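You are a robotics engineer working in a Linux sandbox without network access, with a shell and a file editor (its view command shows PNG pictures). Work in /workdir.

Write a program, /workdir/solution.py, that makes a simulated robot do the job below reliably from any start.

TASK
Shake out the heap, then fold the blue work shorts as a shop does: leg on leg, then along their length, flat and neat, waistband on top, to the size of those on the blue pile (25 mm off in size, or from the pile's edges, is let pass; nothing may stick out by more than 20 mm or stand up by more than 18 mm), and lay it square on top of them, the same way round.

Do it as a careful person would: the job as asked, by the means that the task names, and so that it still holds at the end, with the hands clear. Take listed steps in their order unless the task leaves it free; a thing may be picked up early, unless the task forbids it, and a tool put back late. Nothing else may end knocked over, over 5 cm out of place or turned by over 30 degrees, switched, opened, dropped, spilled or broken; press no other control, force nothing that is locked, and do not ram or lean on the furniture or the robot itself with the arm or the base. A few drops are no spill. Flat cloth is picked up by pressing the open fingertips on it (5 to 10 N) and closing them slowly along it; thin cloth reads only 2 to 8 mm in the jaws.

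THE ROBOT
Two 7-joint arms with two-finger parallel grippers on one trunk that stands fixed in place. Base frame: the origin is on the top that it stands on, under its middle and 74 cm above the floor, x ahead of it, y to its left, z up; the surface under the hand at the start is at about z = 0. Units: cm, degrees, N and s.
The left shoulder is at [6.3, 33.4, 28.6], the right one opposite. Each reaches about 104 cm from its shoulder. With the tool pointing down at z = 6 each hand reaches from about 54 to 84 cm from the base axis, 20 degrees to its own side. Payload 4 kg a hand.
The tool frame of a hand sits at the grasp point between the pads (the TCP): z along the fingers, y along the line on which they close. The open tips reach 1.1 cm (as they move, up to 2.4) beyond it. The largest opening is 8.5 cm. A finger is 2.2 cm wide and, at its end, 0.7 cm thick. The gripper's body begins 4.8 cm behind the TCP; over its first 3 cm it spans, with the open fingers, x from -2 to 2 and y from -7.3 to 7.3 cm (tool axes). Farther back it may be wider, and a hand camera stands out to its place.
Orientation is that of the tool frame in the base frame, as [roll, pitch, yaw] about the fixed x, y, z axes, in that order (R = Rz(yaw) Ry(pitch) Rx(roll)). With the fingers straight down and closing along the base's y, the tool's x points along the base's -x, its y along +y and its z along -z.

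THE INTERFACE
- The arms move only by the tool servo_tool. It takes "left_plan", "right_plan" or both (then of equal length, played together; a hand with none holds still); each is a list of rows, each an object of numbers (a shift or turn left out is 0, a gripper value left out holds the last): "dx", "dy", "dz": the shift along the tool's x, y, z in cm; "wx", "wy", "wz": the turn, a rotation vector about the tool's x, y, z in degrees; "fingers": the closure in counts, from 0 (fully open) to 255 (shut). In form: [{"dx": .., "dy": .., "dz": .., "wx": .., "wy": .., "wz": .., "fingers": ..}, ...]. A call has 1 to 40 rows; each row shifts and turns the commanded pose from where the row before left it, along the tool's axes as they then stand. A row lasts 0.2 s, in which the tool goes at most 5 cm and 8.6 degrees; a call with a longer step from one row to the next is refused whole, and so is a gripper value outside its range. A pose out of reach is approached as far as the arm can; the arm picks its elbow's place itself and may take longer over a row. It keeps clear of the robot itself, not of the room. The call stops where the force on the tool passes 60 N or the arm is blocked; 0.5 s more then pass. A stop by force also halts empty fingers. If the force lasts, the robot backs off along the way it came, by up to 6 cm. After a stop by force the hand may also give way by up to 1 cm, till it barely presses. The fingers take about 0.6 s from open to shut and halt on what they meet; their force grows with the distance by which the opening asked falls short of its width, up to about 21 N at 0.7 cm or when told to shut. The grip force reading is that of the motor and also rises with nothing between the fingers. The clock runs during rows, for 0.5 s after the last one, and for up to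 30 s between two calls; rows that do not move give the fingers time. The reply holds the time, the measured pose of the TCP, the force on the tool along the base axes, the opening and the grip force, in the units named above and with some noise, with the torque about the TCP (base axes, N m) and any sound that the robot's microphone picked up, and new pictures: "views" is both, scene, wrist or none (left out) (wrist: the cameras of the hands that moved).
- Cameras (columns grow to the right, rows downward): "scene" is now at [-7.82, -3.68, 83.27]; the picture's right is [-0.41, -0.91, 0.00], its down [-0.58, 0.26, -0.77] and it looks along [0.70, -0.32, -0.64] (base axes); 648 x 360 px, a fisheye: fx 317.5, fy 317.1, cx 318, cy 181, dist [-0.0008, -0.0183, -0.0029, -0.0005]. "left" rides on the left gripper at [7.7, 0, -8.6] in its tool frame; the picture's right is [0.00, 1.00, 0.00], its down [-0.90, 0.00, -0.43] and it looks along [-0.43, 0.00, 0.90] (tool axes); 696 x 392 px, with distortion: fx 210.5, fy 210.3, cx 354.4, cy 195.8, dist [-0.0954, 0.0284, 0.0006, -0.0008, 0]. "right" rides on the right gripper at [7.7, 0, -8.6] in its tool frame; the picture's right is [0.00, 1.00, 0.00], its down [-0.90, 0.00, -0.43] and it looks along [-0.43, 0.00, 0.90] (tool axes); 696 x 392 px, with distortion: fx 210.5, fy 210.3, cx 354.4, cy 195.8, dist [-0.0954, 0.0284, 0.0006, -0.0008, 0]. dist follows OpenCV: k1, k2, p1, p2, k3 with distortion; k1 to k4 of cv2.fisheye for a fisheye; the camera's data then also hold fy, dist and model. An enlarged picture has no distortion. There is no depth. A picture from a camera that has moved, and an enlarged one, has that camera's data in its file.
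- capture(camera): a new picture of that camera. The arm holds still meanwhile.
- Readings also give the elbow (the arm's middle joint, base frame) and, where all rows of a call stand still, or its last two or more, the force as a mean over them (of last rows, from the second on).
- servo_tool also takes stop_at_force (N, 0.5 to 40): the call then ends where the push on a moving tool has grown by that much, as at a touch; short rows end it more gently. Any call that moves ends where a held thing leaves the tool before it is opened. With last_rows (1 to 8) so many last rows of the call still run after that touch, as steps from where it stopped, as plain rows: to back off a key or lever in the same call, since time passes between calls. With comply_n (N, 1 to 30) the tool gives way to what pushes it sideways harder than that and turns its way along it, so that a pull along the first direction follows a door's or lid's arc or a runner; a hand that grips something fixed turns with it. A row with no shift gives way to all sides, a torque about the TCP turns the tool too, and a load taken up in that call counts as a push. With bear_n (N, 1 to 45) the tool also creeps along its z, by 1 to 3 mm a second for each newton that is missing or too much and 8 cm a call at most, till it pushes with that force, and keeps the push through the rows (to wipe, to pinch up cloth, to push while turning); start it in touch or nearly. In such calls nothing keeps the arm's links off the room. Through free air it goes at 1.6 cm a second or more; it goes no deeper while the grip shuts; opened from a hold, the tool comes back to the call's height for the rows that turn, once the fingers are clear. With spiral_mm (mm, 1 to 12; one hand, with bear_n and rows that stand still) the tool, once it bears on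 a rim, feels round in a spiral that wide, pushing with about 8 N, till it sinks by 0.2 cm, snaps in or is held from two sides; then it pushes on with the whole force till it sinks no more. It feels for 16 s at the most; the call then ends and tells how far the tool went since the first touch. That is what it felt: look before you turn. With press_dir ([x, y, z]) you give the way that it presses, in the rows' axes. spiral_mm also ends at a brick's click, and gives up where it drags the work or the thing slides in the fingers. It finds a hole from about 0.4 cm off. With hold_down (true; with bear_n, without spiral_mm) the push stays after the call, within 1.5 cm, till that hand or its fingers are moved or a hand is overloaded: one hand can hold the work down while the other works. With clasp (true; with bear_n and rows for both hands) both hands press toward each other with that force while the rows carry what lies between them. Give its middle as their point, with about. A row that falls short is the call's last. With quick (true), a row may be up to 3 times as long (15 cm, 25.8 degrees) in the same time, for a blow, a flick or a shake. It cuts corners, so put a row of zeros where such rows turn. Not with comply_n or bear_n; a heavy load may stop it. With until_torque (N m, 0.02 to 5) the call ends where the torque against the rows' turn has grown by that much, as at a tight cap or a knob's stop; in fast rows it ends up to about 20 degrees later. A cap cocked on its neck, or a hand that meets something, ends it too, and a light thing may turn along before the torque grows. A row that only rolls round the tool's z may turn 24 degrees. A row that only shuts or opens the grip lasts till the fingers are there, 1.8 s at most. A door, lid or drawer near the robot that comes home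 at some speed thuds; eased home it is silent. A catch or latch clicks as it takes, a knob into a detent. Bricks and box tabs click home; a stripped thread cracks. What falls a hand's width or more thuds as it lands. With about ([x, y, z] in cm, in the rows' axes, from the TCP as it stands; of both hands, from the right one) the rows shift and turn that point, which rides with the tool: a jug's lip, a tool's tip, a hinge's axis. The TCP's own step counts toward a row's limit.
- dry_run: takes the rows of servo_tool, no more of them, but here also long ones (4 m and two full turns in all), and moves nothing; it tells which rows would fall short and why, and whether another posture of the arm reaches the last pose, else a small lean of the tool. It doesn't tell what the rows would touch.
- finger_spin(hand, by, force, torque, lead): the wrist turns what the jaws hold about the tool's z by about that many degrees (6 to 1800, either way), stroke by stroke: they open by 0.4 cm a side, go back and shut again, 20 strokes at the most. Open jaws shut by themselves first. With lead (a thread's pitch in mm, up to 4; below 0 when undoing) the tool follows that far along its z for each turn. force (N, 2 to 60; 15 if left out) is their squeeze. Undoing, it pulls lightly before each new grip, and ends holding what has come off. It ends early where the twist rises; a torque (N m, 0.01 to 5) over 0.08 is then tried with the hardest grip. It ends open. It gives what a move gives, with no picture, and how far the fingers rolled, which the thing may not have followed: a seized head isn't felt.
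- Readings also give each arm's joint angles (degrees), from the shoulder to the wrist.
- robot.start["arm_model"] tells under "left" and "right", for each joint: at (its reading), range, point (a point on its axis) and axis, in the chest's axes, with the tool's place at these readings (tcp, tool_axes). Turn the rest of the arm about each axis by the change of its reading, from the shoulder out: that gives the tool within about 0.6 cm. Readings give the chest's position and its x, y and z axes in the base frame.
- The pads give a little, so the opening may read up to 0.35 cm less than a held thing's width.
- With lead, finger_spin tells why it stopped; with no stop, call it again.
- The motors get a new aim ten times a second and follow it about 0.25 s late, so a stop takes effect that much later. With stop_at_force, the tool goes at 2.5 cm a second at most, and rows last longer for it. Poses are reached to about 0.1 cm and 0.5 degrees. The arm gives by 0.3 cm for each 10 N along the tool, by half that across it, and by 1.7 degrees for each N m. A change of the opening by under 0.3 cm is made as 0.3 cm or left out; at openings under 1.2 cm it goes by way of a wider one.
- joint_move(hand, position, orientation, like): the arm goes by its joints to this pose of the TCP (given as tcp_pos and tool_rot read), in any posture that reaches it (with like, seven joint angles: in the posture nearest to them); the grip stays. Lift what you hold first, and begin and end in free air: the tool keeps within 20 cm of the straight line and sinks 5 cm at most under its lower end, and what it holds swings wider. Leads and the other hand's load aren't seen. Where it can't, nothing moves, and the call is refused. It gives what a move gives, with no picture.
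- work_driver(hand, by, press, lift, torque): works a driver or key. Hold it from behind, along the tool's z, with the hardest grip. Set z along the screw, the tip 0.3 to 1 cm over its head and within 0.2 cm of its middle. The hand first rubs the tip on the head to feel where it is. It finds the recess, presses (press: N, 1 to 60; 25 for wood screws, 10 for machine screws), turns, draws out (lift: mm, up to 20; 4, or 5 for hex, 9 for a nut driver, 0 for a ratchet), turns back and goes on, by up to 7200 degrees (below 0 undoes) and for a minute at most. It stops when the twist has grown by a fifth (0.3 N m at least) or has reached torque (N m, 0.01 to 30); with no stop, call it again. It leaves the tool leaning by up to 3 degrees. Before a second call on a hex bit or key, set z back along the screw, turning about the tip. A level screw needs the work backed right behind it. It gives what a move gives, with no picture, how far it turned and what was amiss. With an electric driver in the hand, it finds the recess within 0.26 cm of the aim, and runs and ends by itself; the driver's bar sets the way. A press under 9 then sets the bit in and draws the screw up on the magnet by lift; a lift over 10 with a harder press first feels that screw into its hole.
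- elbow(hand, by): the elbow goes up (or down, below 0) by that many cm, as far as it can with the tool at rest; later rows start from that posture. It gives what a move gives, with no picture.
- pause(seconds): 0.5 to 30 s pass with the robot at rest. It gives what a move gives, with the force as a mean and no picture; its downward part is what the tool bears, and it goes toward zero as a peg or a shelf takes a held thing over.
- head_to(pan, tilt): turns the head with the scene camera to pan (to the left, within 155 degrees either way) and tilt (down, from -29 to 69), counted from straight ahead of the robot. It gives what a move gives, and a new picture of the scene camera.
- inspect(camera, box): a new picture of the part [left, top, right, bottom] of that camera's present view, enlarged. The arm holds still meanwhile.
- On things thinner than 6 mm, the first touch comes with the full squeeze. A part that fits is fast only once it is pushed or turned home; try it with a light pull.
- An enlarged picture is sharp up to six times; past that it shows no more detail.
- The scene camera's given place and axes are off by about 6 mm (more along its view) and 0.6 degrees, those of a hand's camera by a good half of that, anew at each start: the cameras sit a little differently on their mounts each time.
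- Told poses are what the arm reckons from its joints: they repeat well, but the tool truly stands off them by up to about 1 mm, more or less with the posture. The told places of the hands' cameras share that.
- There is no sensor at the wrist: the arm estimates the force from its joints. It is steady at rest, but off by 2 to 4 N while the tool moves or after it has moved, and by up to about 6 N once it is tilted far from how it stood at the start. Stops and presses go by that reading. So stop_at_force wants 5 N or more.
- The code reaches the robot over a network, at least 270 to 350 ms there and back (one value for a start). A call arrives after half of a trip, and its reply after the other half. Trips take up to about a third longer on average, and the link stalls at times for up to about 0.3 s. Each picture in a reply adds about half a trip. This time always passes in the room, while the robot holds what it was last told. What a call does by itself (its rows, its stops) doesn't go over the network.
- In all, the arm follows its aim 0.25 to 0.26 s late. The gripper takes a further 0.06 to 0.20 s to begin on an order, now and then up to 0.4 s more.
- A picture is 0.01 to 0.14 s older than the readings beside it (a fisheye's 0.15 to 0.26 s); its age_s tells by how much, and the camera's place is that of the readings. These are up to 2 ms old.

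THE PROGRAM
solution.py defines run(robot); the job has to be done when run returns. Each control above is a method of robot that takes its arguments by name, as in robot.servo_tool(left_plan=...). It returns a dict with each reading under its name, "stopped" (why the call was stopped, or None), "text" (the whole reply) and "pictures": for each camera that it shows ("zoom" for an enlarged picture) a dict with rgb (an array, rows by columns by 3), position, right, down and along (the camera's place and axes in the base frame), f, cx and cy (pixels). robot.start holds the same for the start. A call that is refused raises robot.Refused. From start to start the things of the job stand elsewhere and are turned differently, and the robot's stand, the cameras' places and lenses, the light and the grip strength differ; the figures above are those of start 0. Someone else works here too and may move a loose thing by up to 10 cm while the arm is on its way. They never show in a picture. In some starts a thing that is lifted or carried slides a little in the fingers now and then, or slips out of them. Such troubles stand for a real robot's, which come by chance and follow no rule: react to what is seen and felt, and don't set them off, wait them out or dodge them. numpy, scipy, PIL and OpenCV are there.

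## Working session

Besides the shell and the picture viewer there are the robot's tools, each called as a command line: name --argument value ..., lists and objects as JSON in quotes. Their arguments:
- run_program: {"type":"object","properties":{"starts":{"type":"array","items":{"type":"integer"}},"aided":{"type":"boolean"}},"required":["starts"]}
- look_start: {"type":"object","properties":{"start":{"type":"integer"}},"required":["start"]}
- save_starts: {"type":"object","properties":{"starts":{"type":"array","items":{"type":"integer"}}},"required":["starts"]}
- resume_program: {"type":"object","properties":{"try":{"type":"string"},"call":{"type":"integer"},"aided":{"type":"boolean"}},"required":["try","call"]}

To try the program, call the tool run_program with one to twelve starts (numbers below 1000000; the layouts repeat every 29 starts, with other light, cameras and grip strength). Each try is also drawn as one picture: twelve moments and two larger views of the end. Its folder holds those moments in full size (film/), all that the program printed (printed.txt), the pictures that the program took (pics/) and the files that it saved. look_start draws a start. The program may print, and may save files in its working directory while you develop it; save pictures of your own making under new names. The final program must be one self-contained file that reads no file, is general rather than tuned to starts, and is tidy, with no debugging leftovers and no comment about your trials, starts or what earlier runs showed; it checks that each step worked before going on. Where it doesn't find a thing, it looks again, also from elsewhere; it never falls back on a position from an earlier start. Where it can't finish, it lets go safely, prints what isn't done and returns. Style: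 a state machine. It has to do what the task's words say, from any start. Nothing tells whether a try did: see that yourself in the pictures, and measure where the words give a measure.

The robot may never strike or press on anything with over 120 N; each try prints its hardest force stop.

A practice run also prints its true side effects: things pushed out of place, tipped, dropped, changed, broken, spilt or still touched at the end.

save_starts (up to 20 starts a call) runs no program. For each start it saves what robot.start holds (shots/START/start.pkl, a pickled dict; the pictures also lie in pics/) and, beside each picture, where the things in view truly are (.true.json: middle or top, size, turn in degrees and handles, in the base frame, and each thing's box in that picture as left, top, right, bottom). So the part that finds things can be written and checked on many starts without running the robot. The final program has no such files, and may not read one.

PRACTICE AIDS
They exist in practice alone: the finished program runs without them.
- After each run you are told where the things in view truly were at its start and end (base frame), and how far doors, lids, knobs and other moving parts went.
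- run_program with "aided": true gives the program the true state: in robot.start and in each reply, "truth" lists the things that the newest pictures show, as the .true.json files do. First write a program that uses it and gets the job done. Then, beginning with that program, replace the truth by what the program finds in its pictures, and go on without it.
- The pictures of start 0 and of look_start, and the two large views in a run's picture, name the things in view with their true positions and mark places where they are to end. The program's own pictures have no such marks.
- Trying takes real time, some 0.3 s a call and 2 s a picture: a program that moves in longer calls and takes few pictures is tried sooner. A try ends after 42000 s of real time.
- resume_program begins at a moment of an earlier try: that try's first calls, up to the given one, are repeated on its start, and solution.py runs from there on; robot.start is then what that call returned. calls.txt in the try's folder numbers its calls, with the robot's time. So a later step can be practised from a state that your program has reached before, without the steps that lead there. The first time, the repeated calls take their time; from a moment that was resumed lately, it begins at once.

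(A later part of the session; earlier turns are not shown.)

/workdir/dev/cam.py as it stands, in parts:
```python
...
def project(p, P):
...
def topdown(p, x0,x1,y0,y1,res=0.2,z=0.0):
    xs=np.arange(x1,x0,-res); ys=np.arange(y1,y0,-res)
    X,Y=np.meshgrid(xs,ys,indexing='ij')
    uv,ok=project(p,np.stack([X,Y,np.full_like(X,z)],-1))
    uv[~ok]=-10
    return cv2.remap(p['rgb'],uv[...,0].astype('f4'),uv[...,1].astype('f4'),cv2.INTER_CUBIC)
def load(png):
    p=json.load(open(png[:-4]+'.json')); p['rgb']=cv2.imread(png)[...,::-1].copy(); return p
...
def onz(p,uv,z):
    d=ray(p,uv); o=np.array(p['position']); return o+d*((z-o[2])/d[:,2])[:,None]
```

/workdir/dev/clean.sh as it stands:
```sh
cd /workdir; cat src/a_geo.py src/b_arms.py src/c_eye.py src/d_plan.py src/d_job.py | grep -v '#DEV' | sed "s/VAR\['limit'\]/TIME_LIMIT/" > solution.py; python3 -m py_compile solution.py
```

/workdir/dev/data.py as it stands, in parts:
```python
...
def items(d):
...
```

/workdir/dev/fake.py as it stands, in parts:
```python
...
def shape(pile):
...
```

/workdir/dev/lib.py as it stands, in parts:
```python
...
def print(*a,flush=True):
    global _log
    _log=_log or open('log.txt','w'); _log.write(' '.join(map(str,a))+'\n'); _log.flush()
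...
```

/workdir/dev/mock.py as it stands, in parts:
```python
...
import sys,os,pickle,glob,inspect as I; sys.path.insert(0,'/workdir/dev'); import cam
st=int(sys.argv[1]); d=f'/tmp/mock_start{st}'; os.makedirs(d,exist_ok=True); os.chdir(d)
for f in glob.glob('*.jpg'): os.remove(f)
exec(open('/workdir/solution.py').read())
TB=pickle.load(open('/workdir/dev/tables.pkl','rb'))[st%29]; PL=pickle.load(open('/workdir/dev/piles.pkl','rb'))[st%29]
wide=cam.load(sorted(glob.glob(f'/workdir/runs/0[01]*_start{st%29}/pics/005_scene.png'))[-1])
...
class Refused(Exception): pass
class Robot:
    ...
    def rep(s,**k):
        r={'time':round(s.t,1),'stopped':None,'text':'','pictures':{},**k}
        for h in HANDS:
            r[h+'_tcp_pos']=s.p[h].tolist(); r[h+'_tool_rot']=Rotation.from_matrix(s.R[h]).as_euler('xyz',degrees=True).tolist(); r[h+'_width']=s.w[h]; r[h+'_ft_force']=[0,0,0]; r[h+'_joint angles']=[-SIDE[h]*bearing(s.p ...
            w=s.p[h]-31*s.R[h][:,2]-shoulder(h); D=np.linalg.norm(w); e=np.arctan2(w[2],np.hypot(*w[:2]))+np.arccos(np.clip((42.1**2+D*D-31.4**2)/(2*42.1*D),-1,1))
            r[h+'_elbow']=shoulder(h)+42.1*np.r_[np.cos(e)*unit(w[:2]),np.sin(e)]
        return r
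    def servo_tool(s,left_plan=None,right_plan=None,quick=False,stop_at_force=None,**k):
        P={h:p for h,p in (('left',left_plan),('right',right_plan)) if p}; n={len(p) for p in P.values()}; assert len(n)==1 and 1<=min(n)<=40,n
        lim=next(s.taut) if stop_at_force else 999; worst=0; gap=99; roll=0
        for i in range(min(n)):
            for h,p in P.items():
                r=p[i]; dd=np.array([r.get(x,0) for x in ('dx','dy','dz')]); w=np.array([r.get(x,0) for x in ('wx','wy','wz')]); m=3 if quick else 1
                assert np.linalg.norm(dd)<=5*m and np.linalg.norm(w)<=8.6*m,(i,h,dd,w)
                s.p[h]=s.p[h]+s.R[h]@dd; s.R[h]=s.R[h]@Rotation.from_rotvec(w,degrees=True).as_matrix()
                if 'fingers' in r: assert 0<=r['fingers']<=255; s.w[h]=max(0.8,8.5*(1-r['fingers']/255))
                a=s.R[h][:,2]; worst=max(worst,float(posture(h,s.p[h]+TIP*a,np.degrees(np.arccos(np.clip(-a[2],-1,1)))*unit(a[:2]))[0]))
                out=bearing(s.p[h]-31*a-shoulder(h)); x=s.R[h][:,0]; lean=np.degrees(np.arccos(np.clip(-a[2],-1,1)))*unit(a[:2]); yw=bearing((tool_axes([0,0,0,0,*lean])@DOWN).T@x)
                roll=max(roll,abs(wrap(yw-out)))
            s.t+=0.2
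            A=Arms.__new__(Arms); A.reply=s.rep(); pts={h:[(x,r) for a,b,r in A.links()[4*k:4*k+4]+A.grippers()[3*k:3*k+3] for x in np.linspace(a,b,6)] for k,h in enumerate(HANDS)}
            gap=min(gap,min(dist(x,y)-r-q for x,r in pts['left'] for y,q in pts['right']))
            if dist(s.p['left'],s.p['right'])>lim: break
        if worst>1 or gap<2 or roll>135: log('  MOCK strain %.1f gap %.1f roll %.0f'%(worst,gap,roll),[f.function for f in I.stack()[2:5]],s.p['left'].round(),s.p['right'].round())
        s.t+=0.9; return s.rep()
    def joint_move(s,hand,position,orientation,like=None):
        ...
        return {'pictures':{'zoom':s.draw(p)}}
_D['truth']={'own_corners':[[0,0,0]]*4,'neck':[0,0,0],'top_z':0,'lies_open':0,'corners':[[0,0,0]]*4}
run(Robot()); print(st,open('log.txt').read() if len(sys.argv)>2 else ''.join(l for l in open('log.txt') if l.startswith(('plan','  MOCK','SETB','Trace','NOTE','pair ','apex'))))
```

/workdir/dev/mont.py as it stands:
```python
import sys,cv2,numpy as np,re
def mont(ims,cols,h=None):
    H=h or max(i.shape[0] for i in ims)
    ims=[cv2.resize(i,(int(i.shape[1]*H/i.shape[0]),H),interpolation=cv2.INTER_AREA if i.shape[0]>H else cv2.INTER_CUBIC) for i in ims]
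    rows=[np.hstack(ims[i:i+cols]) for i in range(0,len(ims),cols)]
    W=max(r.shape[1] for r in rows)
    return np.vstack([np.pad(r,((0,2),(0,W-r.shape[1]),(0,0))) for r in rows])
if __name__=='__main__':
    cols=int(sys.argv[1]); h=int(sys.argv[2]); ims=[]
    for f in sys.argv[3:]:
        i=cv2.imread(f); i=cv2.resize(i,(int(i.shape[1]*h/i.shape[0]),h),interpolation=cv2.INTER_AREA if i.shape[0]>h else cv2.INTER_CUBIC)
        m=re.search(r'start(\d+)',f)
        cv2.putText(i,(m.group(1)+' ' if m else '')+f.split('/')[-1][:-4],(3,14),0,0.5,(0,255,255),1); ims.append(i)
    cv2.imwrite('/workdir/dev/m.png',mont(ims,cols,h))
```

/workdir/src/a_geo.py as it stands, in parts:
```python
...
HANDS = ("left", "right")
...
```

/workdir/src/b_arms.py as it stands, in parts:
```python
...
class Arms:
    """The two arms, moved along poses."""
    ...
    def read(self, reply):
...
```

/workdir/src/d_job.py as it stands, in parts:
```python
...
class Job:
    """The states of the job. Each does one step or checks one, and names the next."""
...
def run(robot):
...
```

```bash
cd /workdir && python3 - <<'E'
s=open('dev/mock.py').read()
s=s.replace("d=f'/tmp/mock_start{st}'","seed=int(sys.argv[2]); PF=float(sys.argv[3]); d=f'/tmp/mockf{seed}_start{st}'")
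s=s.replace("TB=pickle","""_D={}; VAR={'redo':seed%2}; rng=np.random.default_rng(seed); SEQ=[]
def log(*a): pass
_i=Job.__init__
def _init(s,r): _i(s,r); _D['job']=s
Job.__init__=_init
TB=pickle""",1)
s=s.replace("        lim=next(s.taut)","        if rng.random()<PF/3: raise Refused('refused')\n        lim=next(s.taut)")
s=s.replace("            A=Arms.__new__","            if 0: A=Arms.__new__").replace("            gap=min(gap,min(","            if 0: gap=min(gap,min(")
s=s.replace("        s.t+=0.9; return s.rep()","""        s.t+=0.9; SEQ.append([f.function for f in I.stack(0) if hasattr(Job,f.function)][-1:])
        if rng.random()<PF*2:
            h=HANDS[rng.integers(2)]
            if s.w[h]<1: s.w[h]=[0.0,0.3][rng.integers(2)]
        return s.rep(stopped=['force','the held thing left the tool'][rng.integers(2)] if rng.random()<PF else None)""")
s=s[:s.index("_D['truth']=")]+"r=Robot(); run(r); print(st,seed,round(r.t),' '.join(k[0] for k,_ in itertools.groupby(SEQ) if k)); print(r.w,{h:p.round() for h,p in r.p.items()})\n"
open('dev/mockf.py','w').write(s)
E
(for a in "3 0 0" "19 1 0.01" "12 2 0.03"; do timeout 180 python3 dev/mockf.py $a; done > /tmp/f1.txt 2>&1 & for a in "25 3 0" "20 4 0.02" "0 5 0.1"; do timeout 180 python3 dev/mockf.py $a; done > /tmp/f2.txt 2>&1; wait); cat /tmp/f1.txt /tmp/f2.txt
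```

```text
The shorts lie folded on the pile.
3 0 333 look_round take_heap shake_out take_tail lay_pair take_apex lay_pair hang_afresh shake_out take_tail lay_pair take_apex lay_pair check_pair lay_open close_gap take_middle lay_halved take_cross_fold lay_on_pile pat_flat check_done
{'left': 8.5, 'right': 3.5} {'left': array([40., 56., 28.]), 'right': array([ 40., -56.,  28.])}
Setback: the left hand doesn't hold the cloth
Setback: refused
The shorts lie folded on the pile.
19 1 787 look_round take_heap shake_out take_tail lay_pair take_apex lay_pair hang_afresh shake_out take_tail lay_pair take_apex lay_pair check_pair lay_open recover shake_out take_tail lay_pair take_apex lay_pair check_pair lay_open close_gap take_middle lay_halved check_halved take_cross_fold recover shake_out take_tail lay_pair take_apex lay_pair check_pair lay_open close_gap take_middle lay_halved check_halved take_cross_fold lay_on_pile pat_flat check_done take_back shake_out take_tail lay_pair take_apex lay_pair check_pair lay_open close_gap take_middle lay_halved check_halved take_cross_fold lay_on_pile pat_flat check_done
{'left': 8.5, 'right': 3.5} {'left': array([40., 56., 28.]), 'right': array([ 40., -56.,  28.])}
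Setback: a move was stopped: force
Setback: the right hand doesn't hold the cloth
Setback: a move was stopped: force
Setback: a move was stopped: force
The shorts lie folded on the pile.
12 2 434 look_round take_heap shake_out take_tail shake_out take_tail lay_pair take_apex lay_pair recover shake_out recover take_heap shake_out take_tail shake_out take_tail recover shake_out take_tail shake_out take_tail lay_pair take_apex lay_pair check_pair lay_open close_gap take_middle lay_halved check_halved take_cross_fold lay_on_pile pat_flat recover check_done
{'left': 5.0, 'right': 8.5} {'left': array([40., 56., 28.]), 'right': array([ 40., -56.,  28.])}
The shorts lie folded on the pile.
25 3 565 look_round take_heap shake_out take_tail lay_pair take_apex lay_pair hang_afresh shake_out take_tail lay_pair take_apex lay_pair check_pair lay_open close_gap take_middle lay_halved check_halved take_cross_fold lay_on_pile pat_flat check_done take_back shake_out take_tail lay_pair take_apex lay_pair check_pair lay_open close_gap take_middle lay_halved check_halved take_cross_fold lay_on_pile pat_flat check_done
{'left': 8.5, 'right': 3.5} {'left': array([40., 56., 28.]), 'right': array([ 40., -56.,  28.])}
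Setback: the left hand doesn't hold the cloth
Setback: refused
Setback: refused
Setback: refused
Setback: the right hand doesn't hold the cloth
Setback: the right hand doesn't hold the cloth
Setback: the left hand doesn't hold the cloth
Setback: the left hand doesn't hold the cloth
Setback: the left hand doesn't hold the cloth
Setback: the right hand doesn't hold the cloth
Setback: the right hand doesn't hold the cloth
Setback: a move was stopped: force
Not done: the shorts aren't folded.
20 4 947 look_round take_heap shake_out take_tail shake_out take_tail lay_pair take_apex lay_pair hang_afresh shake_out take_tail shake_out take_tail lay_pair take_apex lay_pair recover shake_out take_tail shake_out take_tail lay_pair take_apex lay_pair check_pair lay_open close_gap take_middle recover shake_out take_tail recover shake_out take_tail shake_out take_tail lay_pair take_apex lay_pair check_pair lay_open close_gap recover take_heap shake_out take_tail shake_out take_tail lay_pair take_apex lay_pair recover shake_out take_tail shake_out take_tail lay_pair recover shake_out take_tail shake_out take_tail lay_pair recover shake_out take_tail shake_out take_tail recover take_heap shake_out take_tail shake_out recover take_heap shake_out take_tail shake_out take_tail lay_pair take_apex lay_pair check_pair lay_open recover shake_out take_tail shake_out take_tail recover take_heap shake_out take_tail shake_out give_up
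{'left': 5.0, 'right': 5.0} {'left': array([40., 56., 28.]), 'right': array([ 40., -56.,  28.])}
Setback: refused
Setback: the right hand doesn't hold the cloth
Setback: refused
Setback: the right hand doesn't hold the cloth
Setback: the right hand doesn't hold the cloth
Setback: refused
Setback: a move was stopped: force
Setback: the right hand doesn't hold the cloth
Setback: a move was stopped: force
Setback: refused
Setback: refused
Setback: a move was stopped: force
Not done: the shorts aren't folded.
0 5 390 look_round take_heap shake_out take_tail recover shake_out recover take_heap shake_out take_tail shake_out take_tail recover shake_out take_tail shake_out recover take_heap shake_out take_tail shake_out take_tail lay_pair take_apex recover shake_out take_tail recover shake_out recover shake_out take_tail recover take_heap shake_out take_tail recover shake_out recover shake_out take_tail shake_out take_tail give_up
{'left': 5.0, 'right': 5.0} {'left': array([40., 56., 28.]), 'right': array([ 40., -56.,  28.])}
```

```bash
cd /workdir && rm -rf src_046 && cp -r src src_046 && sh dev/clean.sh && md5sum solution.py && grep -c DEV solution.py
```

```text
496843b27c1f55c769272d414a2be30b  solution.py
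0
```

run_program --starts '[130,131,132,133,134,135,136,137,138,139,140,141]'

```text
start 130: the program ran to its end; ended at 341 s after 91 calls; force stops 0; side effects: none; picture: runs/046_start130/film.png
truly, at the start (base frame, cm): blue work shorts middle [66.6, -17.3, 3.2], its own corners (two of the hem, then the upper outer ends) [[63.2, -12.0, 0.1], [61.7, -23.0, 0.1], [59.0, -24.0, 2.6], [59.2, -10.4, 0.5]], the middle of its top edge [63.2, -25.1, 4.5], 20% lying open; folded blue work shorts middle [54.0, 23.3, 2.4], turned 102.0 degrees; folded blue work shorts middle [55.6, 23.0, 0.8], turned 100.0 degrees
truly, at the end (base frame, cm): blue work shorts middle [55.4, 21.9, 4.1], its own corners (two of the hem, then the upper outer ends) [[47.7, 38.9, 2.9], [45.5, 35.1, 4.1], [40.0, 23.1, 3.6], [40.6, 25.3, 4.3]], the middle of its top edge [43.1, 6.4, 4.5], 33% lying open; folded blue work shorts middle [54.0, 23.3, 2.4], turned 102.0 degrees
The shorts lie folded on the pile.

start 131: the program ran to its end; ended at 425 s after 117 calls; force stops 0; side effects: none; picture: runs/046_start131/film.png
truly, at the start (base frame, cm): blue work shorts middle [61.5, -17.3, 3.2], its own corners (two of the hem, then the upper outer ends) [[55.8, -14.7, 0.1], [60.4, -24.9, 0.1], [58.6, -27.1, 2.6], [51.6, -15.5, 0.5]], the middle of its top edge [62.8, -25.8, 4.5], 19% lying open; folded blue work shorts middle [60.7, 22.0, 2.4], turned 77.0 degrees; folded blue work shorts middle [61.9, 20.7, 0.8], turned 74.0 degrees
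truly, at the end (base frame, cm): blue work shorts middle [61.4, 19.8, 4.1], its own corners (two of the hem, then the upper outer ends) [[59.3, 36.8, 4.4], [61.2, 35.5, 3.4], [49.4, 29.0, 5.5], [49.5, 28.7, 3.7]], the middle of its top edge [43.6, 12.0, 4.3], 31% lying open
The shorts lie folded on the pile.

start 132: the program ran to its end; ended at 323 s after 84 calls; force stops 0; side effects: none; picture: runs/046_start132/film.png
truly, at the start (base frame, cm): blue work shorts middle [66.1, -17.7, 3.2], its own corners (two of the hem, then the upper outer ends) [[61.2, -13.7, 0.1], [63.2, -24.7, 0.1], [61.0, -26.4, 2.6], [57.0, -13.4, 0.5]], the middle of its top edge [65.3, -26.2, 4.5], 20% lying open; folded blue work shorts middle [56.6, 23.0, 2.4], turned 95.0 degrees; folded blue work shorts middle [58.5, 23.1, 0.8], turned 92.0 degrees
truly, at the end (base frame, cm): blue work shorts middle [57.7, 21.2, 4.1], its own corners (two of the hem, then the upper outer ends) [[51.9, 38.4, 3.3], [49.3, 36.8, 4.2], [42.2, 24.0, 3.8], [43.2, 25.9, 4.1]], the middle of its top edge [43.4, 6.9, 4.7], 33% lying open
The shorts lie folded on the pile.

start 133: the program ran to its end; ended at 311 s after 79 calls; force stops 0; side effects: none; picture: runs/046_start133/film.png
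truly, at the start (base frame, cm): blue work shorts middle [62.5, -18.9, 3.2], its own corners (two of the hem, then the upper outer ends) [[57.4, -15.2, 0.1], [59.9, -26.0, 0.1], [57.7, -27.8, 2.6], [53.1, -15.0, 0.5]], the middle of its top edge [62.0, -27.5, 4.5], 19% lying open; folded blue work shorts middle [62.2, 20.4, 2.4], turned 91.0 degrees; folded blue work shorts middle [64.2, 20.7, 0.8], turned 88.0 degrees
truly, at the end (base frame, cm): blue work shorts middle [63.3, 19.2, 4.1], its own corners (two of the hem, then the upper outer ends) [[59.8, 35.6, 3.3], [56.4, 35.0, 4.2], [49.3, 24.0, 3.6], [49.7, 26.0, 3.8]], the middle of its top edge [47.8, 7.5, 4.8], 32% lying open
The shorts lie folded on the pile.

start 134: the program ran to its end; ended at 385 s after 96 calls; force stops 0; side effects: none; picture: runs/046_start134/film.png
truly, at the start (base frame, cm): blue work shorts middle [66.4, -20.9, 3.2], its own corners (two of the hem, then the upper outer ends) [[62.2, -16.3, 0.1], [62.4, -27.4, 0.1], [59.9, -28.7, 2.6], [58.0, -15.3, 0.5]], the middle of its top edge [64.2, -29.2, 4.5], 19% lying open; folded blue work shorts middle [55.3, 19.8, 2.4], turned 98.0 degrees; folded blue work shorts middle [57.1, 19.8, 0.8], turned 95.0 degrees
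truly, at the end (base frame, cm): blue work shorts middle [57.2, 17.9, 4.1], its own corners (two of the hem, then the upper outer ends) [[49.7, 33.6, 3.3], [47.8, 33.7, 3.9], [42.0, 21.4, 3.8], [43.3, 22.2, 5.0]], the middle of its top edge [43.6, 3.4, 4.1], 32% lying open
The shorts lie folded on the pile.

start 135: the program ran to its end; ended at 377 s after 110 calls; force stops 0; side effects: none; picture: runs/046_start135/film.png
truly, at the start (base frame, cm): blue work shorts middle [63.7, 39.6, 3.2], its own corners (two of the hem, then the upper outer ends) [[57.6, 38.1, 0.1], [67.5, 33.0, 0.1], [67.4, 30.2, 2.6], [54.7, 34.9, 0.5]], the middle of its top edge [69.9, 33.7, 4.5], 20% lying open; folded blue work shorts middle [28.7, 59.5, 2.4], turned 135.0 degrees; folded blue work shorts middle [30.0, 61.0, 0.8], turned 132.0 degrees
truly, at the end (base frame, cm): blue work shorts middle [30.8, 59.5, 4.2], its own corners (two of the hem, then the upper outer ends) [[17.4, 65.5, 3.3], [13.9, 66.4, 3.4], [17.2, 53.1, 3.6], [17.0, 54.4, 4.3]], the middle of its top edge [29.8, 40.1, 4.4], 31% lying open; folded blue work shorts middle [28.8, 59.6, 2.4], turned 134.0 degrees; folded blue work shorts middle [30.0, 61.0, 0.8], turned 132.0 degrees
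The shorts lie folded on the pile.

start 136: the program ran to its end; ended at 614 s after 175 calls; force stops 0; side effects: none; picture: runs/046_start136/film.png
truly, at the start (base frame, cm): blue work shorts middle [33.4, -51.7, 3.2], its own corners (two of the hem, then the upper outer ends) [[32.0, -45.6, 0.1], [26.8, -55.5, 0.1], [24.0, -55.4, 2.6], [28.8, -42.7, 0.5]], the middle of its top edge [27.4, -57.9, 4.5], 19% lying open; folded blue work shorts middle [58.6, -15.7, 2.4], turned 47.0 degrees; folded blue work shorts middle [60.2, -16.8, 0.8], turned 44.0 degrees
truly, at the end (base frame, cm): blue work shorts middle [57.0, -18.9, 4.1], its own corners (two of the hem, then the upper outer ends) [[65.8, -6.4, 4.0], [64.6, -1.9, 4.1], [48.7, -5.1, 3.7], [50.2, -5.5, 4.6]], the middle of its top edge [36.2, -19.0, 4.1], 31% lying open
Setback: the right hand doesn't hold the cloth
The shorts lie folded on the pile.

start 137: the program ran to its end; ended at 776 s after 202 calls; force stops 0; side effects: none; picture: runs/046_start137/film.png
truly, at the start (base frame, cm): blue work shorts middle [70.0, -16.9, 3.2], its own corners (two of the hem, then the upper outer ends) [[64.6, -13.7, 0.1], [68.1, -24.3, 0.1], [66.1, -26.3, 2.6], [60.3, -14.0, 0.5]], the middle of its top edge [70.3, -25.5, 4.5], 20% lying open; folded blue work shorts middle [62.8, 21.6, 2.4], turned 86.0 degrees; folded blue work shorts middle [64.7, 21.1, 0.8], turned 83.0 degrees
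truly, at the end (base frame, cm): blue work shorts middle [64.2, 20.0, 4.1], its own corners (two of the hem, then the upper outer ends) [[60.7, 36.0, 3.4], [57.8, 36.8, 4.8], [51.3, 27.6, 3.9], [52.1, 28.5, 4.4]], the middle of its top edge [47.4, 10.6, 4.8], 31% lying open
Setback: the left hand doesn't hold the cloth
The shorts lie folded on the pile.

start 138: the program ran to its end; ended at 1084 s after 314 calls; force stops 0; side effects: none; picture: runs/046_start138/film.png
truly, at the start (base frame, cm): blue work shorts middle [42.6, -49.4, 3.2], its own corners (two of the hem, then the upper outer ends) [[43.1, -43.2, 0.1], [35.2, -51.0, 0.1], [32.5, -50.1, 2.6], [40.9, -39.5, 0.5]], the middle of its top edge [35.1, -53.6, 4.5], 19% lying open; folded blue work shorts middle [69.7, -15.8, 2.4], turned 60.0 degrees
truly, at the end (base frame, cm): blue work shorts middle [69.5, -17.9, 4.1], its own corners (two of the hem, then the upper outer ends) [[73.9, -0.9, 3.3], [72.2, 0.6, 4.5], [57.7, -7.0, 4.0], [60.6, -5.9, 3.8]], the middle of its top edge [50.5, -21.0, 4.1], 32% lying open
The shorts lie folded on the pile.

start 139: the program ran to its end; ended at 344 s after 89 calls; force stops 0; side effects: none; picture: runs/046_start139/film.png
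truly, at the start (base frame, cm): blue work shorts middle [65.8, -17.6, 3.2], its own corners (two of the hem, then the upper outer ends) [[60.3, -14.5, 0.1], [64.1, -25.0, 0.1], [62.1, -27.0, 2.6], [56.1, -14.9, 0.5]], the middle of its top edge [66.3, -26.2, 4.5], 20% lying open; folded blue work shorts middle [55.4, 20.6, 2.4], turned 103.0 degrees; folded blue work shorts middle [57.1, 20.3, 0.8], turned 100.0 degrees
truly, at the end (base frame, cm): blue work shorts middle [56.3, 19.1, 4.1], its own corners (two of the hem, then the upper outer ends) [[49.8, 34.9, 3.3], [44.6, 32.7, 3.5], [42.3, 24.1, 4.2], [42.6, 22.5, 5.5]], the middle of its top edge [43.5, 5.0, 3.2], 30% lying open
The shorts lie folded on the pile.

start 140: the program ran to its end; ended at 449 s after 120 calls; force stops 0; side effects: none; picture: runs/046_start140/film.png
truly, at the start (base frame, cm): blue work shorts middle [61.5, -19.2, 3.2], its own corners (two of the hem, then the upper outer ends) [[56.7, -15.3, 0.1], [58.6, -26.3, 0.1], [56.3, -27.9, 2.6], [52.4, -14.9, 0.4]], the middle of its top edge [60.6, -27.8, 4.5], 20% lying open; folded blue work shorts middle [52.5, 22.5, 2.4], turned 108.0 degrees; folded blue work shorts middle [54.7, 22.1, 0.8], turned 106.0 degrees
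truly, at the end (base frame, cm): blue work shorts middle [53.7, 21.5, 4.1], its own corners (two of the hem, then the upper outer ends) [[43.0, 35.4, 3.4], [40.7, 33.3, 2.8], [38.7, 22.1, 3.3], [39.2, 25.0, 3.7]], the middle of its top edge [42.6, 5.7, 4.7], 33% lying open; folded blue work shorts middle [52.5, 22.5, 2.4], turned 108.0 degrees
Setback: the right hand doesn't hold the cloth
The shorts lie folded on the pile.

start 141: the program ran to its end; ended at 348 s after 103 calls; force stops 0; side effects: none; picture: runs/046_start141/film.png
truly, at the start (base frame, cm): blue work shorts middle [61.3, 30.6, 3.2], its own corners (two of the hem, then the upper outer ends) [[55.2, 31.4, 0.1], [62.6, 23.1, 0.1], [61.5, 20.5, 2.6], [51.3, 29.4, 0.5]], the middle of its top edge [65.1, 22.9, 4.5], 20% lying open; folded blue work shorts middle [28.9, 52.7, 2.4], turned 150.0 degrees; folded blue work shorts middle [30.5, 53.8, 0.8], turned 147.0 degrees
truly, at the end (base frame, cm): blue work shorts middle [31.0, 53.5, 4.1], its own corners (two of the hem, then the upper outer ends) [[13.6, 57.2, 4.5], [12.9, 55.0, 4.0], [19.1, 44.1, 3.8], [18.6, 45.4, 4.4]], the middle of its top edge [33.0, 34.2, 4.5], 31% lying open; folded blue work shorts middle [28.9, 52.7, 2.4], turned 150.0 degrees; folded blue work shorts middle [30.5, 53.8, 0.8], turned 147.0 degrees
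The shorts lie folded on the pile.
```

```bash
cd /workdir && md5sum solution.py runs/046_start130/solution.py && ls runs/046_start139 runs/046_start139/film && ls runs/046_start139/pics | tail -8 && cat dev/cam.py && cat > /tmp/end46.py <<'E'
import numpy as np,pickle
D={130:((54.0,23.3,102),[[47.7,38.9,2.9],[45.5,35.1,4.1],[40.0,23.1,3.6],[40.6,25.3,4.3],[43.1,6.4,4.5]]),
131:((60.7,22.0,77),[[59.3,36.8,4.4],[61.2,35.5,3.4],[49.4,29.0,5.5],[49.5,28.7,3.7],[43.6,12.0,4.3]]),
132:((56.6,23.0,95),[[51.9,38.4,3.3],[49.3,36.8,4.2],[42.2,24.0,3.8],[43.2,25.9,4.1],[43.4,6.9,4.7]]),
133:((62.2,20.4,91),[[59.8,35.6,3.3],[56.4,35.0,4.2],[49.3,24.0,3.6],[49.7,26.0,3.8],[47.8,7.5,4.8]]),
134:((55.3,19.8,98),[[49.7,33.6,3.3],[47.8,33.7,3.9],[42.0,21.4,3.8],[43.3,22.2,5.0],[43.6,3.4,4.1]]),
135:((28.8,59.6,134),[[17.4,65.5,3.3],[13.9,66.4,3.4],[17.2,53.1,3.6],[17.0,54.4,4.3],[29.8,40.1,4.4]]),
136:((58.6,-15.7,47),[[65.8,-6.4,4.0],[64.6,-1.9,4.1],[48.7,-5.1,3.7],[50.2,-5.5,4.6],[36.2,-19.0,4.1]]),
137:((62.8,21.6,86),[[60.7,36.0,3.4],[57.8,36.8,4.8],[51.3,27.6,3.9],[52.1,28.5,4.4],[47.4,10.6,4.8]]),
138:((69.7,-15.8,60),[[73.9,-0.9,3.3],[72.2,0.6,4.5],[57.7,-7.0,4.0],[60.6,-5.9,3.8],[50.5,-21.0,4.1]]),
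139:((55.4,20.6,103),[[49.8,34.9,3.3],[44.6,32.7,3.5],[42.3,24.1,4.2],[42.6,22.5,5.5],[43.5,5.0,3.2]]),
140:((52.5,22.5,108),[[43.0,35.4,3.4],[40.7,33.3,2.8],[38.7,22.1,3.3],[39.2,25.0,3.7],[42.6,5.7,4.7]]),
141:((28.9,52.7,150),[[13.6,57.2,4.5],[12.9,55.0,4.0],[19.1,44.1,3.8],[18.6,45.4,4.4],[33.0,34.2,4.5]])}
def hd(a): return np.array([np.cos(np.radians(a)),np.sin(np.radians(a))])
def loc(p,P): d=np.array(p)[...,:2]-P[:2]; return np.stack([d@hd(P[2]),d@hd(P[2]+90)],-1)
if __name__=='__main__':
    for s,(P,q) in D.items(): print(s,'H H W W neck',loc(q,P).round(1).tolist(),'z',[x[2] for x in q])
E
python3 /tmp/end46.py
```

```text
496843b27c1f55c769272d414a2be30b  solution.py
496843b27c1f55c769272d414a2be30b  runs/046_start130/solution.py
runs/046_start139:
calls.txt
film
film.png
pics
printed.txt
solution.py

runs/046_start139/film:
00_0s.png
01_18s.png
02_36s.png
03_61s.png
04_87s.png
05_105s.png
06_137s.png
07_165s.png
08_197s.png
09_236s.png
10_285s.png
11_344s.png
082_zoom.json
082_zoom.png
083_zoom.json
083_zoom.png
116_left.json
116_left.png
117_zoom.json
117_zoom.png
import numpy as np, cv2, json
def project(p, P):
    P=np.asarray(P,float); d=P-np.asarray(p['position'])
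    x=d@np.asarray(p['right']); y=d@np.asarray(p['down']); z=d@np.asarray(p['along'])
    k=p.get('dist'); f=p['f']; fy=p.get('fy',f)
    if k is not None and p.get('model')=='fisheye':
        r=np.hypot(x,y)+1e-9; t=np.arctan2(r,z); t2=t*t
        td=t*(1+k[0]*t2+k[1]*t2**2+k[2]*t2**3+k[3]*t2**4)
        u=x/r*td; v=y/r*td; ok=t<1.15
    else:
        ok=z>0.5; z=np.where(ok,z,1); u=x/z; v=y/z
        if k is not None:
            r2=u*u+v*v; ok&=r2<5
            g=1+k[0]*r2+k[1]*r2**2+k[4]*r2**3
            u,v=u*g+2*k[2]*u*v+k[3]*(r2+2*u*u), v*g+k[2]*(r2+2*v*v)+2*k[3]*u*v
    return np.stack([u*f+p['cx'], v*fy+p['cy']],-1), ok
def topdown(p, x0,x1,y0,y1,res=0.2,z=0.0):
    xs=np.arange(x1,x0,-res); ys=np.arange(y1,y0,-res)
    X,Y=np.meshgrid(xs,ys,indexing='ij')
    uv,ok=project(p,np.stack([X,Y,np.full_like(X,z)],-1))
    uv[~ok]=-10
    return cv2.remap(p['rgb'],uv[...,0].astype('f4'),uv[...,1].astype('f4'),cv2.INTER_CUBIC)
def load(png):
    p=json.load(open(png[:-4]+'.json')); p['rgb']=cv2.imread(png)[...,::-1].copy(); return p
def ray(p,uv):
    uv=np.asarray(uv,float).reshape(-1,1,2); K=np.array([[p['f'],0,p['cx']],[0,p.get('fy',p['f']),p['cy']],[0,0,1]])
    k=p.get('dist')
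    if k is None: n=(uv[:,0]-[p['cx'],p['cy']])/p['f']
    elif p['model']=='fisheye': n=cv2.fisheye.undistortPoints(uv,K,np.array(k))[:,0]
    else: n=cv2.undistortPointsIter(uv,K,np.array(k),None,None,(3,30,1e-6))[:,0]
    d=n[:,:1]*np.array(p['right'])+n[:,1:]*np.array(p['down'])+np.array(p['along'])
    return d/np.linalg.norm(d,axis=1)[:,None]
def tri(obs):
    A=np.zeros((3,3));b=np.zeros(3)
    for p,uv in obs:
        d=ray(p,uv)[0]; M=np.eye(3)-np.outer(d,d); A+=M; b+=M@np.array(p['position'])
    return np.linalg.solve(A,b)
def onz(p,uv,z):
    d=ray(p,uv); o=np.array(p['position']); return o+d*((z-o[2])/d[:,2])[:,None]
130 H H W W neck [[16.6, 2.9], [13.3, 5.9], [2.7, 13.7], [4.7, 12.7], [-14.3, 14.2]] z [2.9, 4.1, 3.6, 4.3, 4.5]
131 H H W W neck [[14.1, 4.7], [13.3, 2.5], [4.3, 12.6], [4.0, 12.4], [-13.6, 14.4]] z [4.4, 3.4, 5.5, 3.7, 4.3]
132 H H W W neck [[15.8, 3.3], [14.4, 6.1], [2.3, 14.3], [4.1, 13.1], [-14.9, 14.6]] z [3.3, 4.2, 3.8, 4.1, 4.7]
133 H H W W neck [[15.2, 2.1], [14.7, 5.5], [3.8, 12.8], [5.8, 12.4], [-12.6, 14.6]] z [3.3, 4.2, 3.6, 3.8, 4.8]
134 H H W W neck [[14.4, 3.6], [14.8, 5.5], [3.4, 12.9], [4.0, 11.5], [-14.6, 13.9]] z [3.3, 3.9, 3.8, 5.0, 4.1]
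135 H H W W neck [[12.2, 4.1], [15.2, 6.0], [3.4, 12.9], [4.5, 12.1], [-14.7, 12.8]] z [3.3, 3.4, 3.6, 4.3, 4.4]
136 H H W W neck [[11.7, 1.1], [14.2, 5.0], [1.0, 14.5], [1.7, 13.1], [-17.7, 14.1]] z [4.0, 4.1, 3.7, 4.6, 4.1]
137 H H W W neck [[14.2, 3.1], [14.8, 6.0], [5.2, 11.9], [6.1, 11.2], [-12.0, 14.6]] z [3.4, 4.8, 3.9, 4.4, 4.8]
138 H H W W neck [[15.0, 3.8], [15.5, 6.0], [1.6, 14.8], [4.0, 12.8], [-14.1, 14.0]] z [3.3, 4.5, 4.0, 3.8, 4.1]
139 H H W W neck [[15.2, 2.2], [14.2, 7.8], [6.4, 12.0], [4.7, 12.0], [-12.5, 15.1]] z [3.3, 3.5, 4.2, 5.5, 3.2]
140 H H W W neck [[15.2, 5.0], [13.9, 7.9], [3.9, 13.2], [6.5, 11.9], [-12.9, 14.6]] z [3.4, 2.8, 3.3, 3.7, 4.7]
141 H H W W neck [[15.5, 3.8], [15.0, 6.0], [4.2, 12.3], [5.3, 11.5], [-12.8, 14.0]] z [4.5, 4.0, 3.8, 4.4, 4.5]
```

```bash
cd /workdir && cat > /tmp/v46.py <<'E'
import sys,glob; sys.path[:0]=['/workdir/dev','/tmp']
import cam,cv2,numpy as np
from end46 import D,hd,loc
from mont import mont
ims=[];ims2=[]
for s,(P,q) in D.items():
    f=sorted(glob.glob(f'runs/046_start{s}/pics/*_zoom.png'))[-1]; p=cam.load(f)
    R=0.11; a=np.arange(-21,21,R); U,V=np.meshgrid(a,a)
    G=np.array(P[:2])+(-U[...,None])*hd(P[2])+V[...,None]*hd(P[2]+90)
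    uv,ok=cam.project(p,np.concatenate([G,np.full(U.shape+(1,),4.2)],-1)); uv[~ok]=-9
    im=cv2.remap(p['rgb'],uv[...,0].astype('f4'),uv[...,1].astype('f4'),cv2.INTER_CUBIC)
    rgb=cv2.GaussianBlur(im.astype('f4'),(0,0),1); bl=(rgb[...,2]-rgb[...,0])/(rgb.sum(-1)+15); tone=np.median(bl[150:230,150:230])
    m=cv2.morphologyEx(((bl>tone-0.06)&(im.sum(-1)>20)).astype('u1'),cv2.MORPH_OPEN,np.ones((9,9))); n,l=cv2.connectedComponents(m); m=l==l[190,190]
    print(s,'outline of the stack: x %.1f..%.1f y %.1f..%.1f'%((-U[m]).min(),(-U[m]).max(),V[m].min(),V[m].max()))
    im=np.clip(im*(125/np.median(im[150:230,150:230])),0,255).astype('u1')[...,::-1].copy()
    c=lambda x,y:(int((21-x)/R),int((y+21)/R))
    cv2.rectangle(im,c(-15.85,-13.9),c(15.85,13.9),(0,200,0),1); cv2.rectangle(im,c(-17.85,-15.9),c(17.85,15.9),(0,0,255),1)
    for k in loc(q,P): cv2.circle(im,c(*k),3,(0,255,255),-1)
    cv2.putText(im,str(s),(4,16),0,0.6,(255,255,255),2); ims.append(im)
cv2.imwrite('dev/m.png',mont(ims,4))
E
python3 /tmp/v46.py
```

```text
130 outline of the stack: x -15.7..17.0 y -14.0..14.6
131 outline of the stack: x -16.6..14.3 y -14.3..14.7
132 outline of the stack: x -16.3..16.2 y -14.0..14.5
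133 outline of the stack: x -15.6..16.5 y -15.3..14.3
134 outline of the stack: x -16.1..15.9 y -15.3..13.4
135 outline of the stack: x -15.3..16.1 y -14.5..12.8
136 outline of the stack: x -17.5..15.0 y -14.8..13.9
137 outline of the stack: x -15.8..16.2 y -14.8..15.0
138 outline of the stack: x -15.7..15.7 y -13.9..14.4
139 outline of the stack: x -15.8..14.6 y -15.0..14.6
140 outline of the stack: x -15.6..15.7 y -15.0..13.9
141 outline of the stack: x -15.4..16.1 y -15.5..13.4
```

View /workdir/dev/m.png

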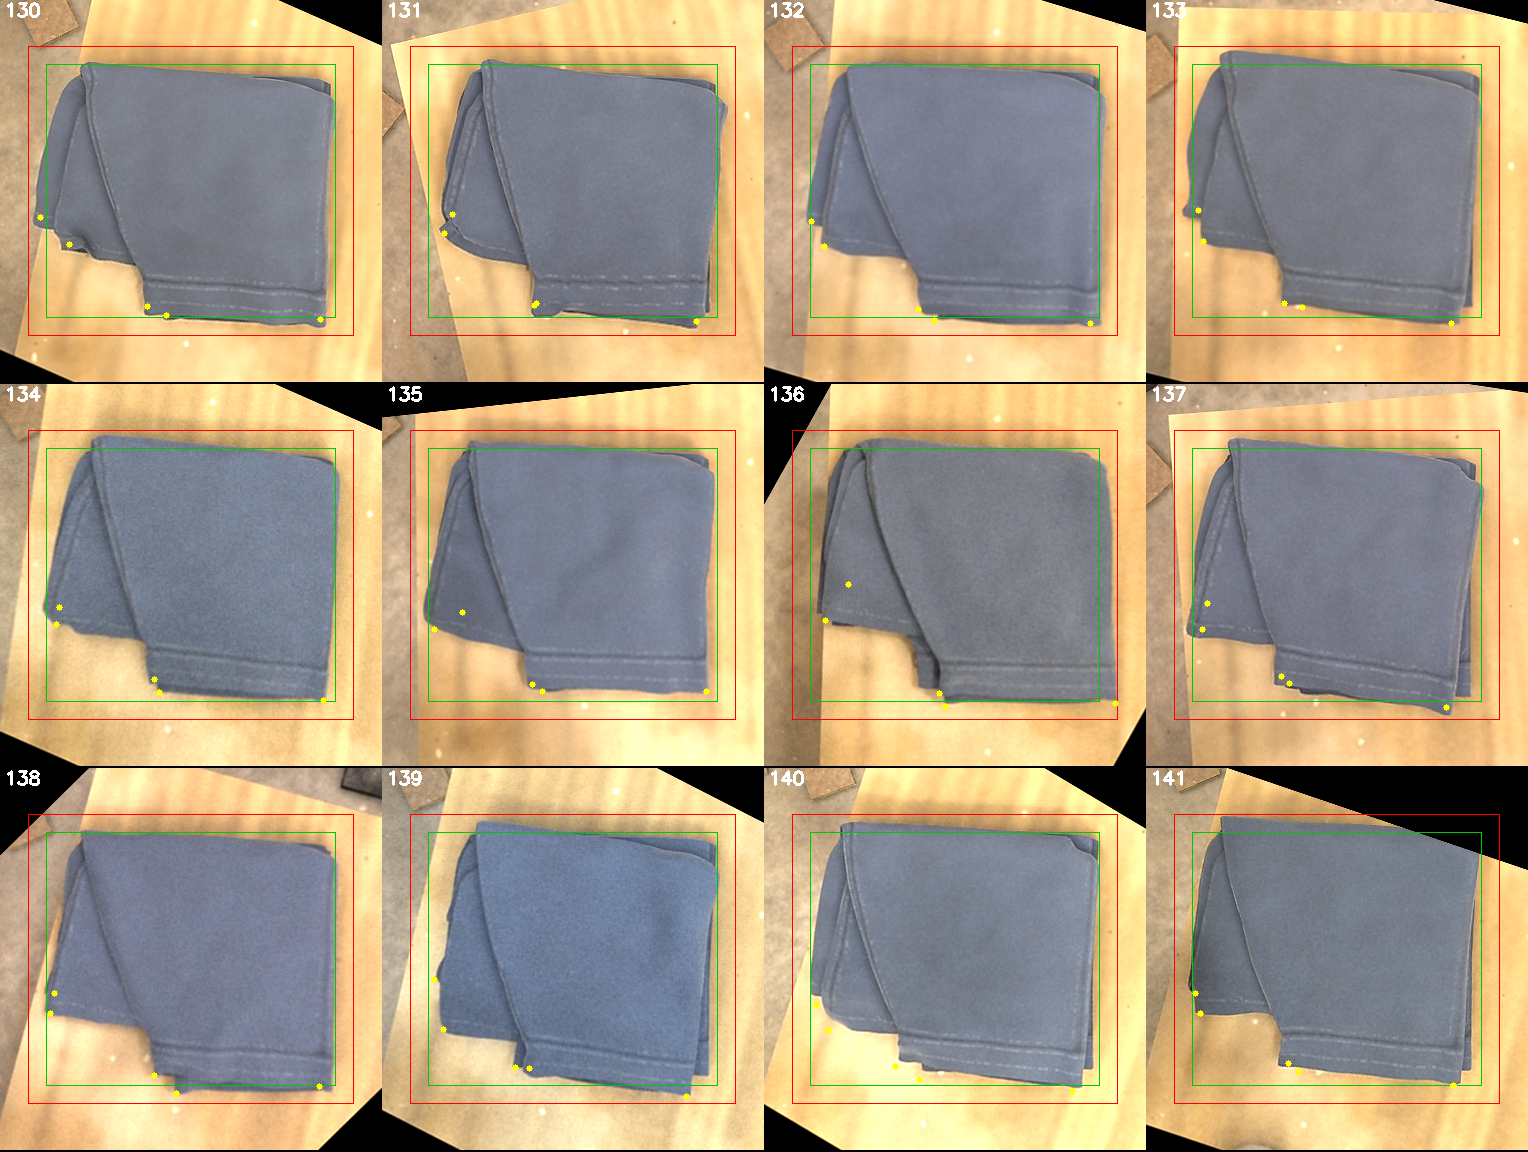

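```bash
cd /workdir && head -c 1500 runs/046_start140/calls.txt; echo; for s in 136 137 138 140; do echo "== $s"; cat runs/046_start$s/printed.txt; ls runs/046_start$s/pics/*.png | wc -l; done; grep -il "thud" runs/046_start*/calls.txt; grep -h -i "stopped\|thud" runs/046_start*/calls.txt | cut -c1-200 | head
```

```text
1 2.0 s elbow
2 8.4 s joint_move
3 16.1 s joint_move
4 17.9 s head_to
5 20.8 s servo_tool
6 21.1 s inspect
7 21.7 s inspect
8 24.0 s servo_tool
9 24.4 s inspect
10 25.0 s inspect
11 28.6 s servo_tool
12 30.0 s capture
13 31.2 s inspect
14 36.4 s capture
15 39.9 s servo_tool
16 45.9 s servo_tool
17 50.2 s servo_tool
18 55.2 s servo_tool
19 55.6 s capture
20 60.1 s servo_tool
21 60.5 s inspect
22 65.6 s servo_tool
23 70.2 s servo_tool
24 74.6 s servo_tool
25 79.2 s servo_tool
26 81.6 s servo_tool
27 87.0 s servo_tool
28 88.8 s servo_tool
29 91.4 s servo_tool
30 95.9 s servo_tool
31 96.2 s inspect
32 99.0 s servo_tool
33 102.8 s servo_tool
34 111.5 s servo_tool
35 113.6 s servo_tool
36 115.2 s servo_tool
37 119.9 s joint_move
38 123.4 s servo_tool
39 127.3 s servo_tool
40 127.7 s capture
41 133.1 s servo_tool
42 133.6 s inspect
43 138.0 s servo_tool
44 142.7 s servo_tool
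45 143.1 s capture
46 148.7 s servo_tool
47 149.1 s inspect
48 153.3 s servo_tool
49 162.6 s servo_tool
50 167.2 s servo_tool
51 171.7 s servo_tool
52 173.6 s servo_tool
53 178.9 s servo_tool
54 180.1 s servo_tool
55 182.7 s servo_tool
56 187.0 s servo_tool
57 187.3 s inspect
58 190.3 s servo_tool
59 193.9 s servo_tool
60 198.7 s servo_tool
61 200.5 s elbow
62 205.0 s servo_tool
63 209.5 s servo_tool
64 211.9 s servo_tool
65 218.1 s servo_tool
66 219.2 s servo_tool
67 221.8 s servo_tool
68 226.1 s servo_tool
69 226.4 s inspect
70 229.4 s servo_tool
71 233.4 s servo_tool
72 242.7 s servo_tool
73 247.1 s servo_too
== 136
Setback: the right hand doesn't hold the cloth
The shorts lie folded on the pile.
32
== 137
Setback: the left hand doesn't hold the cloth
The shorts lie folded on the pile.
36
== 138
The shorts lie folded on the pile.
52
== 140
Setback: the right hand doesn't hold the cloth
The shorts lie folded on the pile.
26
```

View /workdir/runs/046_start138/film.png

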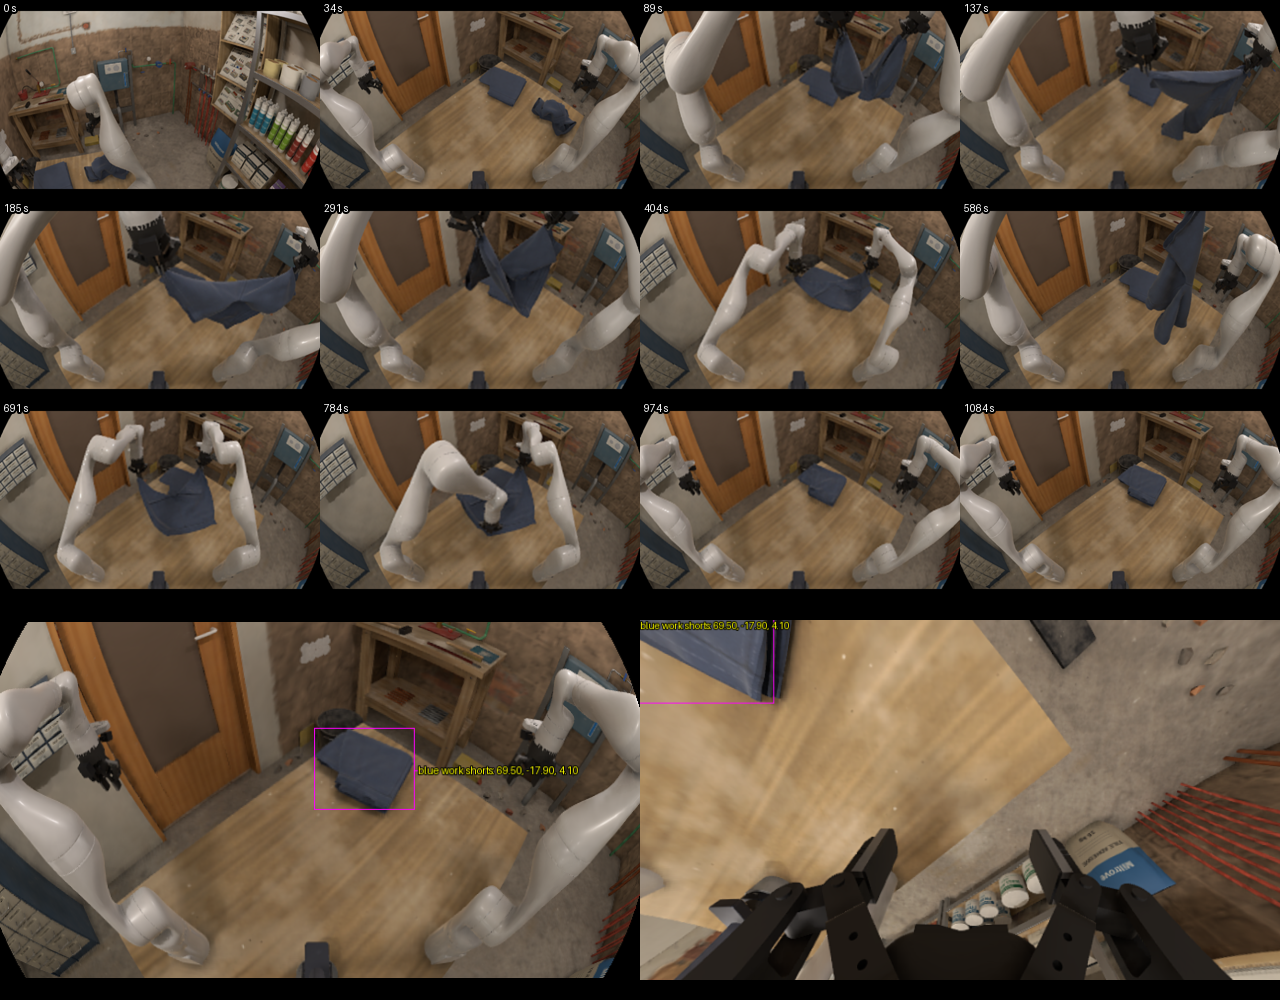

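```bash
cd /workdir && cat > /tmp/zs.py <<'E'
import sys,glob; sys.path[:0]=['/workdir/dev']
import cam,cv2,numpy as np
from mont import mont
s=sys.argv[1]; h=int(sys.argv[2]); cols=int(sys.argv[3]); a=int(sys.argv[4]); b=int(sys.argv[5]); ims=[]
for f in sorted(glob.glob(f'runs/046_start{s}/pics/*_zoom.png'))[a:b]:
    p=cam.load(f); H,W=p['rgb'].shape[:2]; c=cam.onz(p,[[W/2,H/2]],0)[0]
    im=cam.topdown(p,c[0]-38,c[0]+38,c[1]-38,c[1]+38,76/h,0.5)[:h,:h,::-1].copy()
    im=np.clip(im*(130/np.median(im[im>5])),0,255).astype('u1')
    cv2.putText(im,s+' '+f.split('/')[-1][:3],(3,14),0,0.5,(0,255,255),1); ims.append(im)
cv2.imwrite('dev/m.png',mont(ims,cols)); print(len(ims))
E
python3 /tmp/zs.py 138 250 6 5 60
```

```text
32
```

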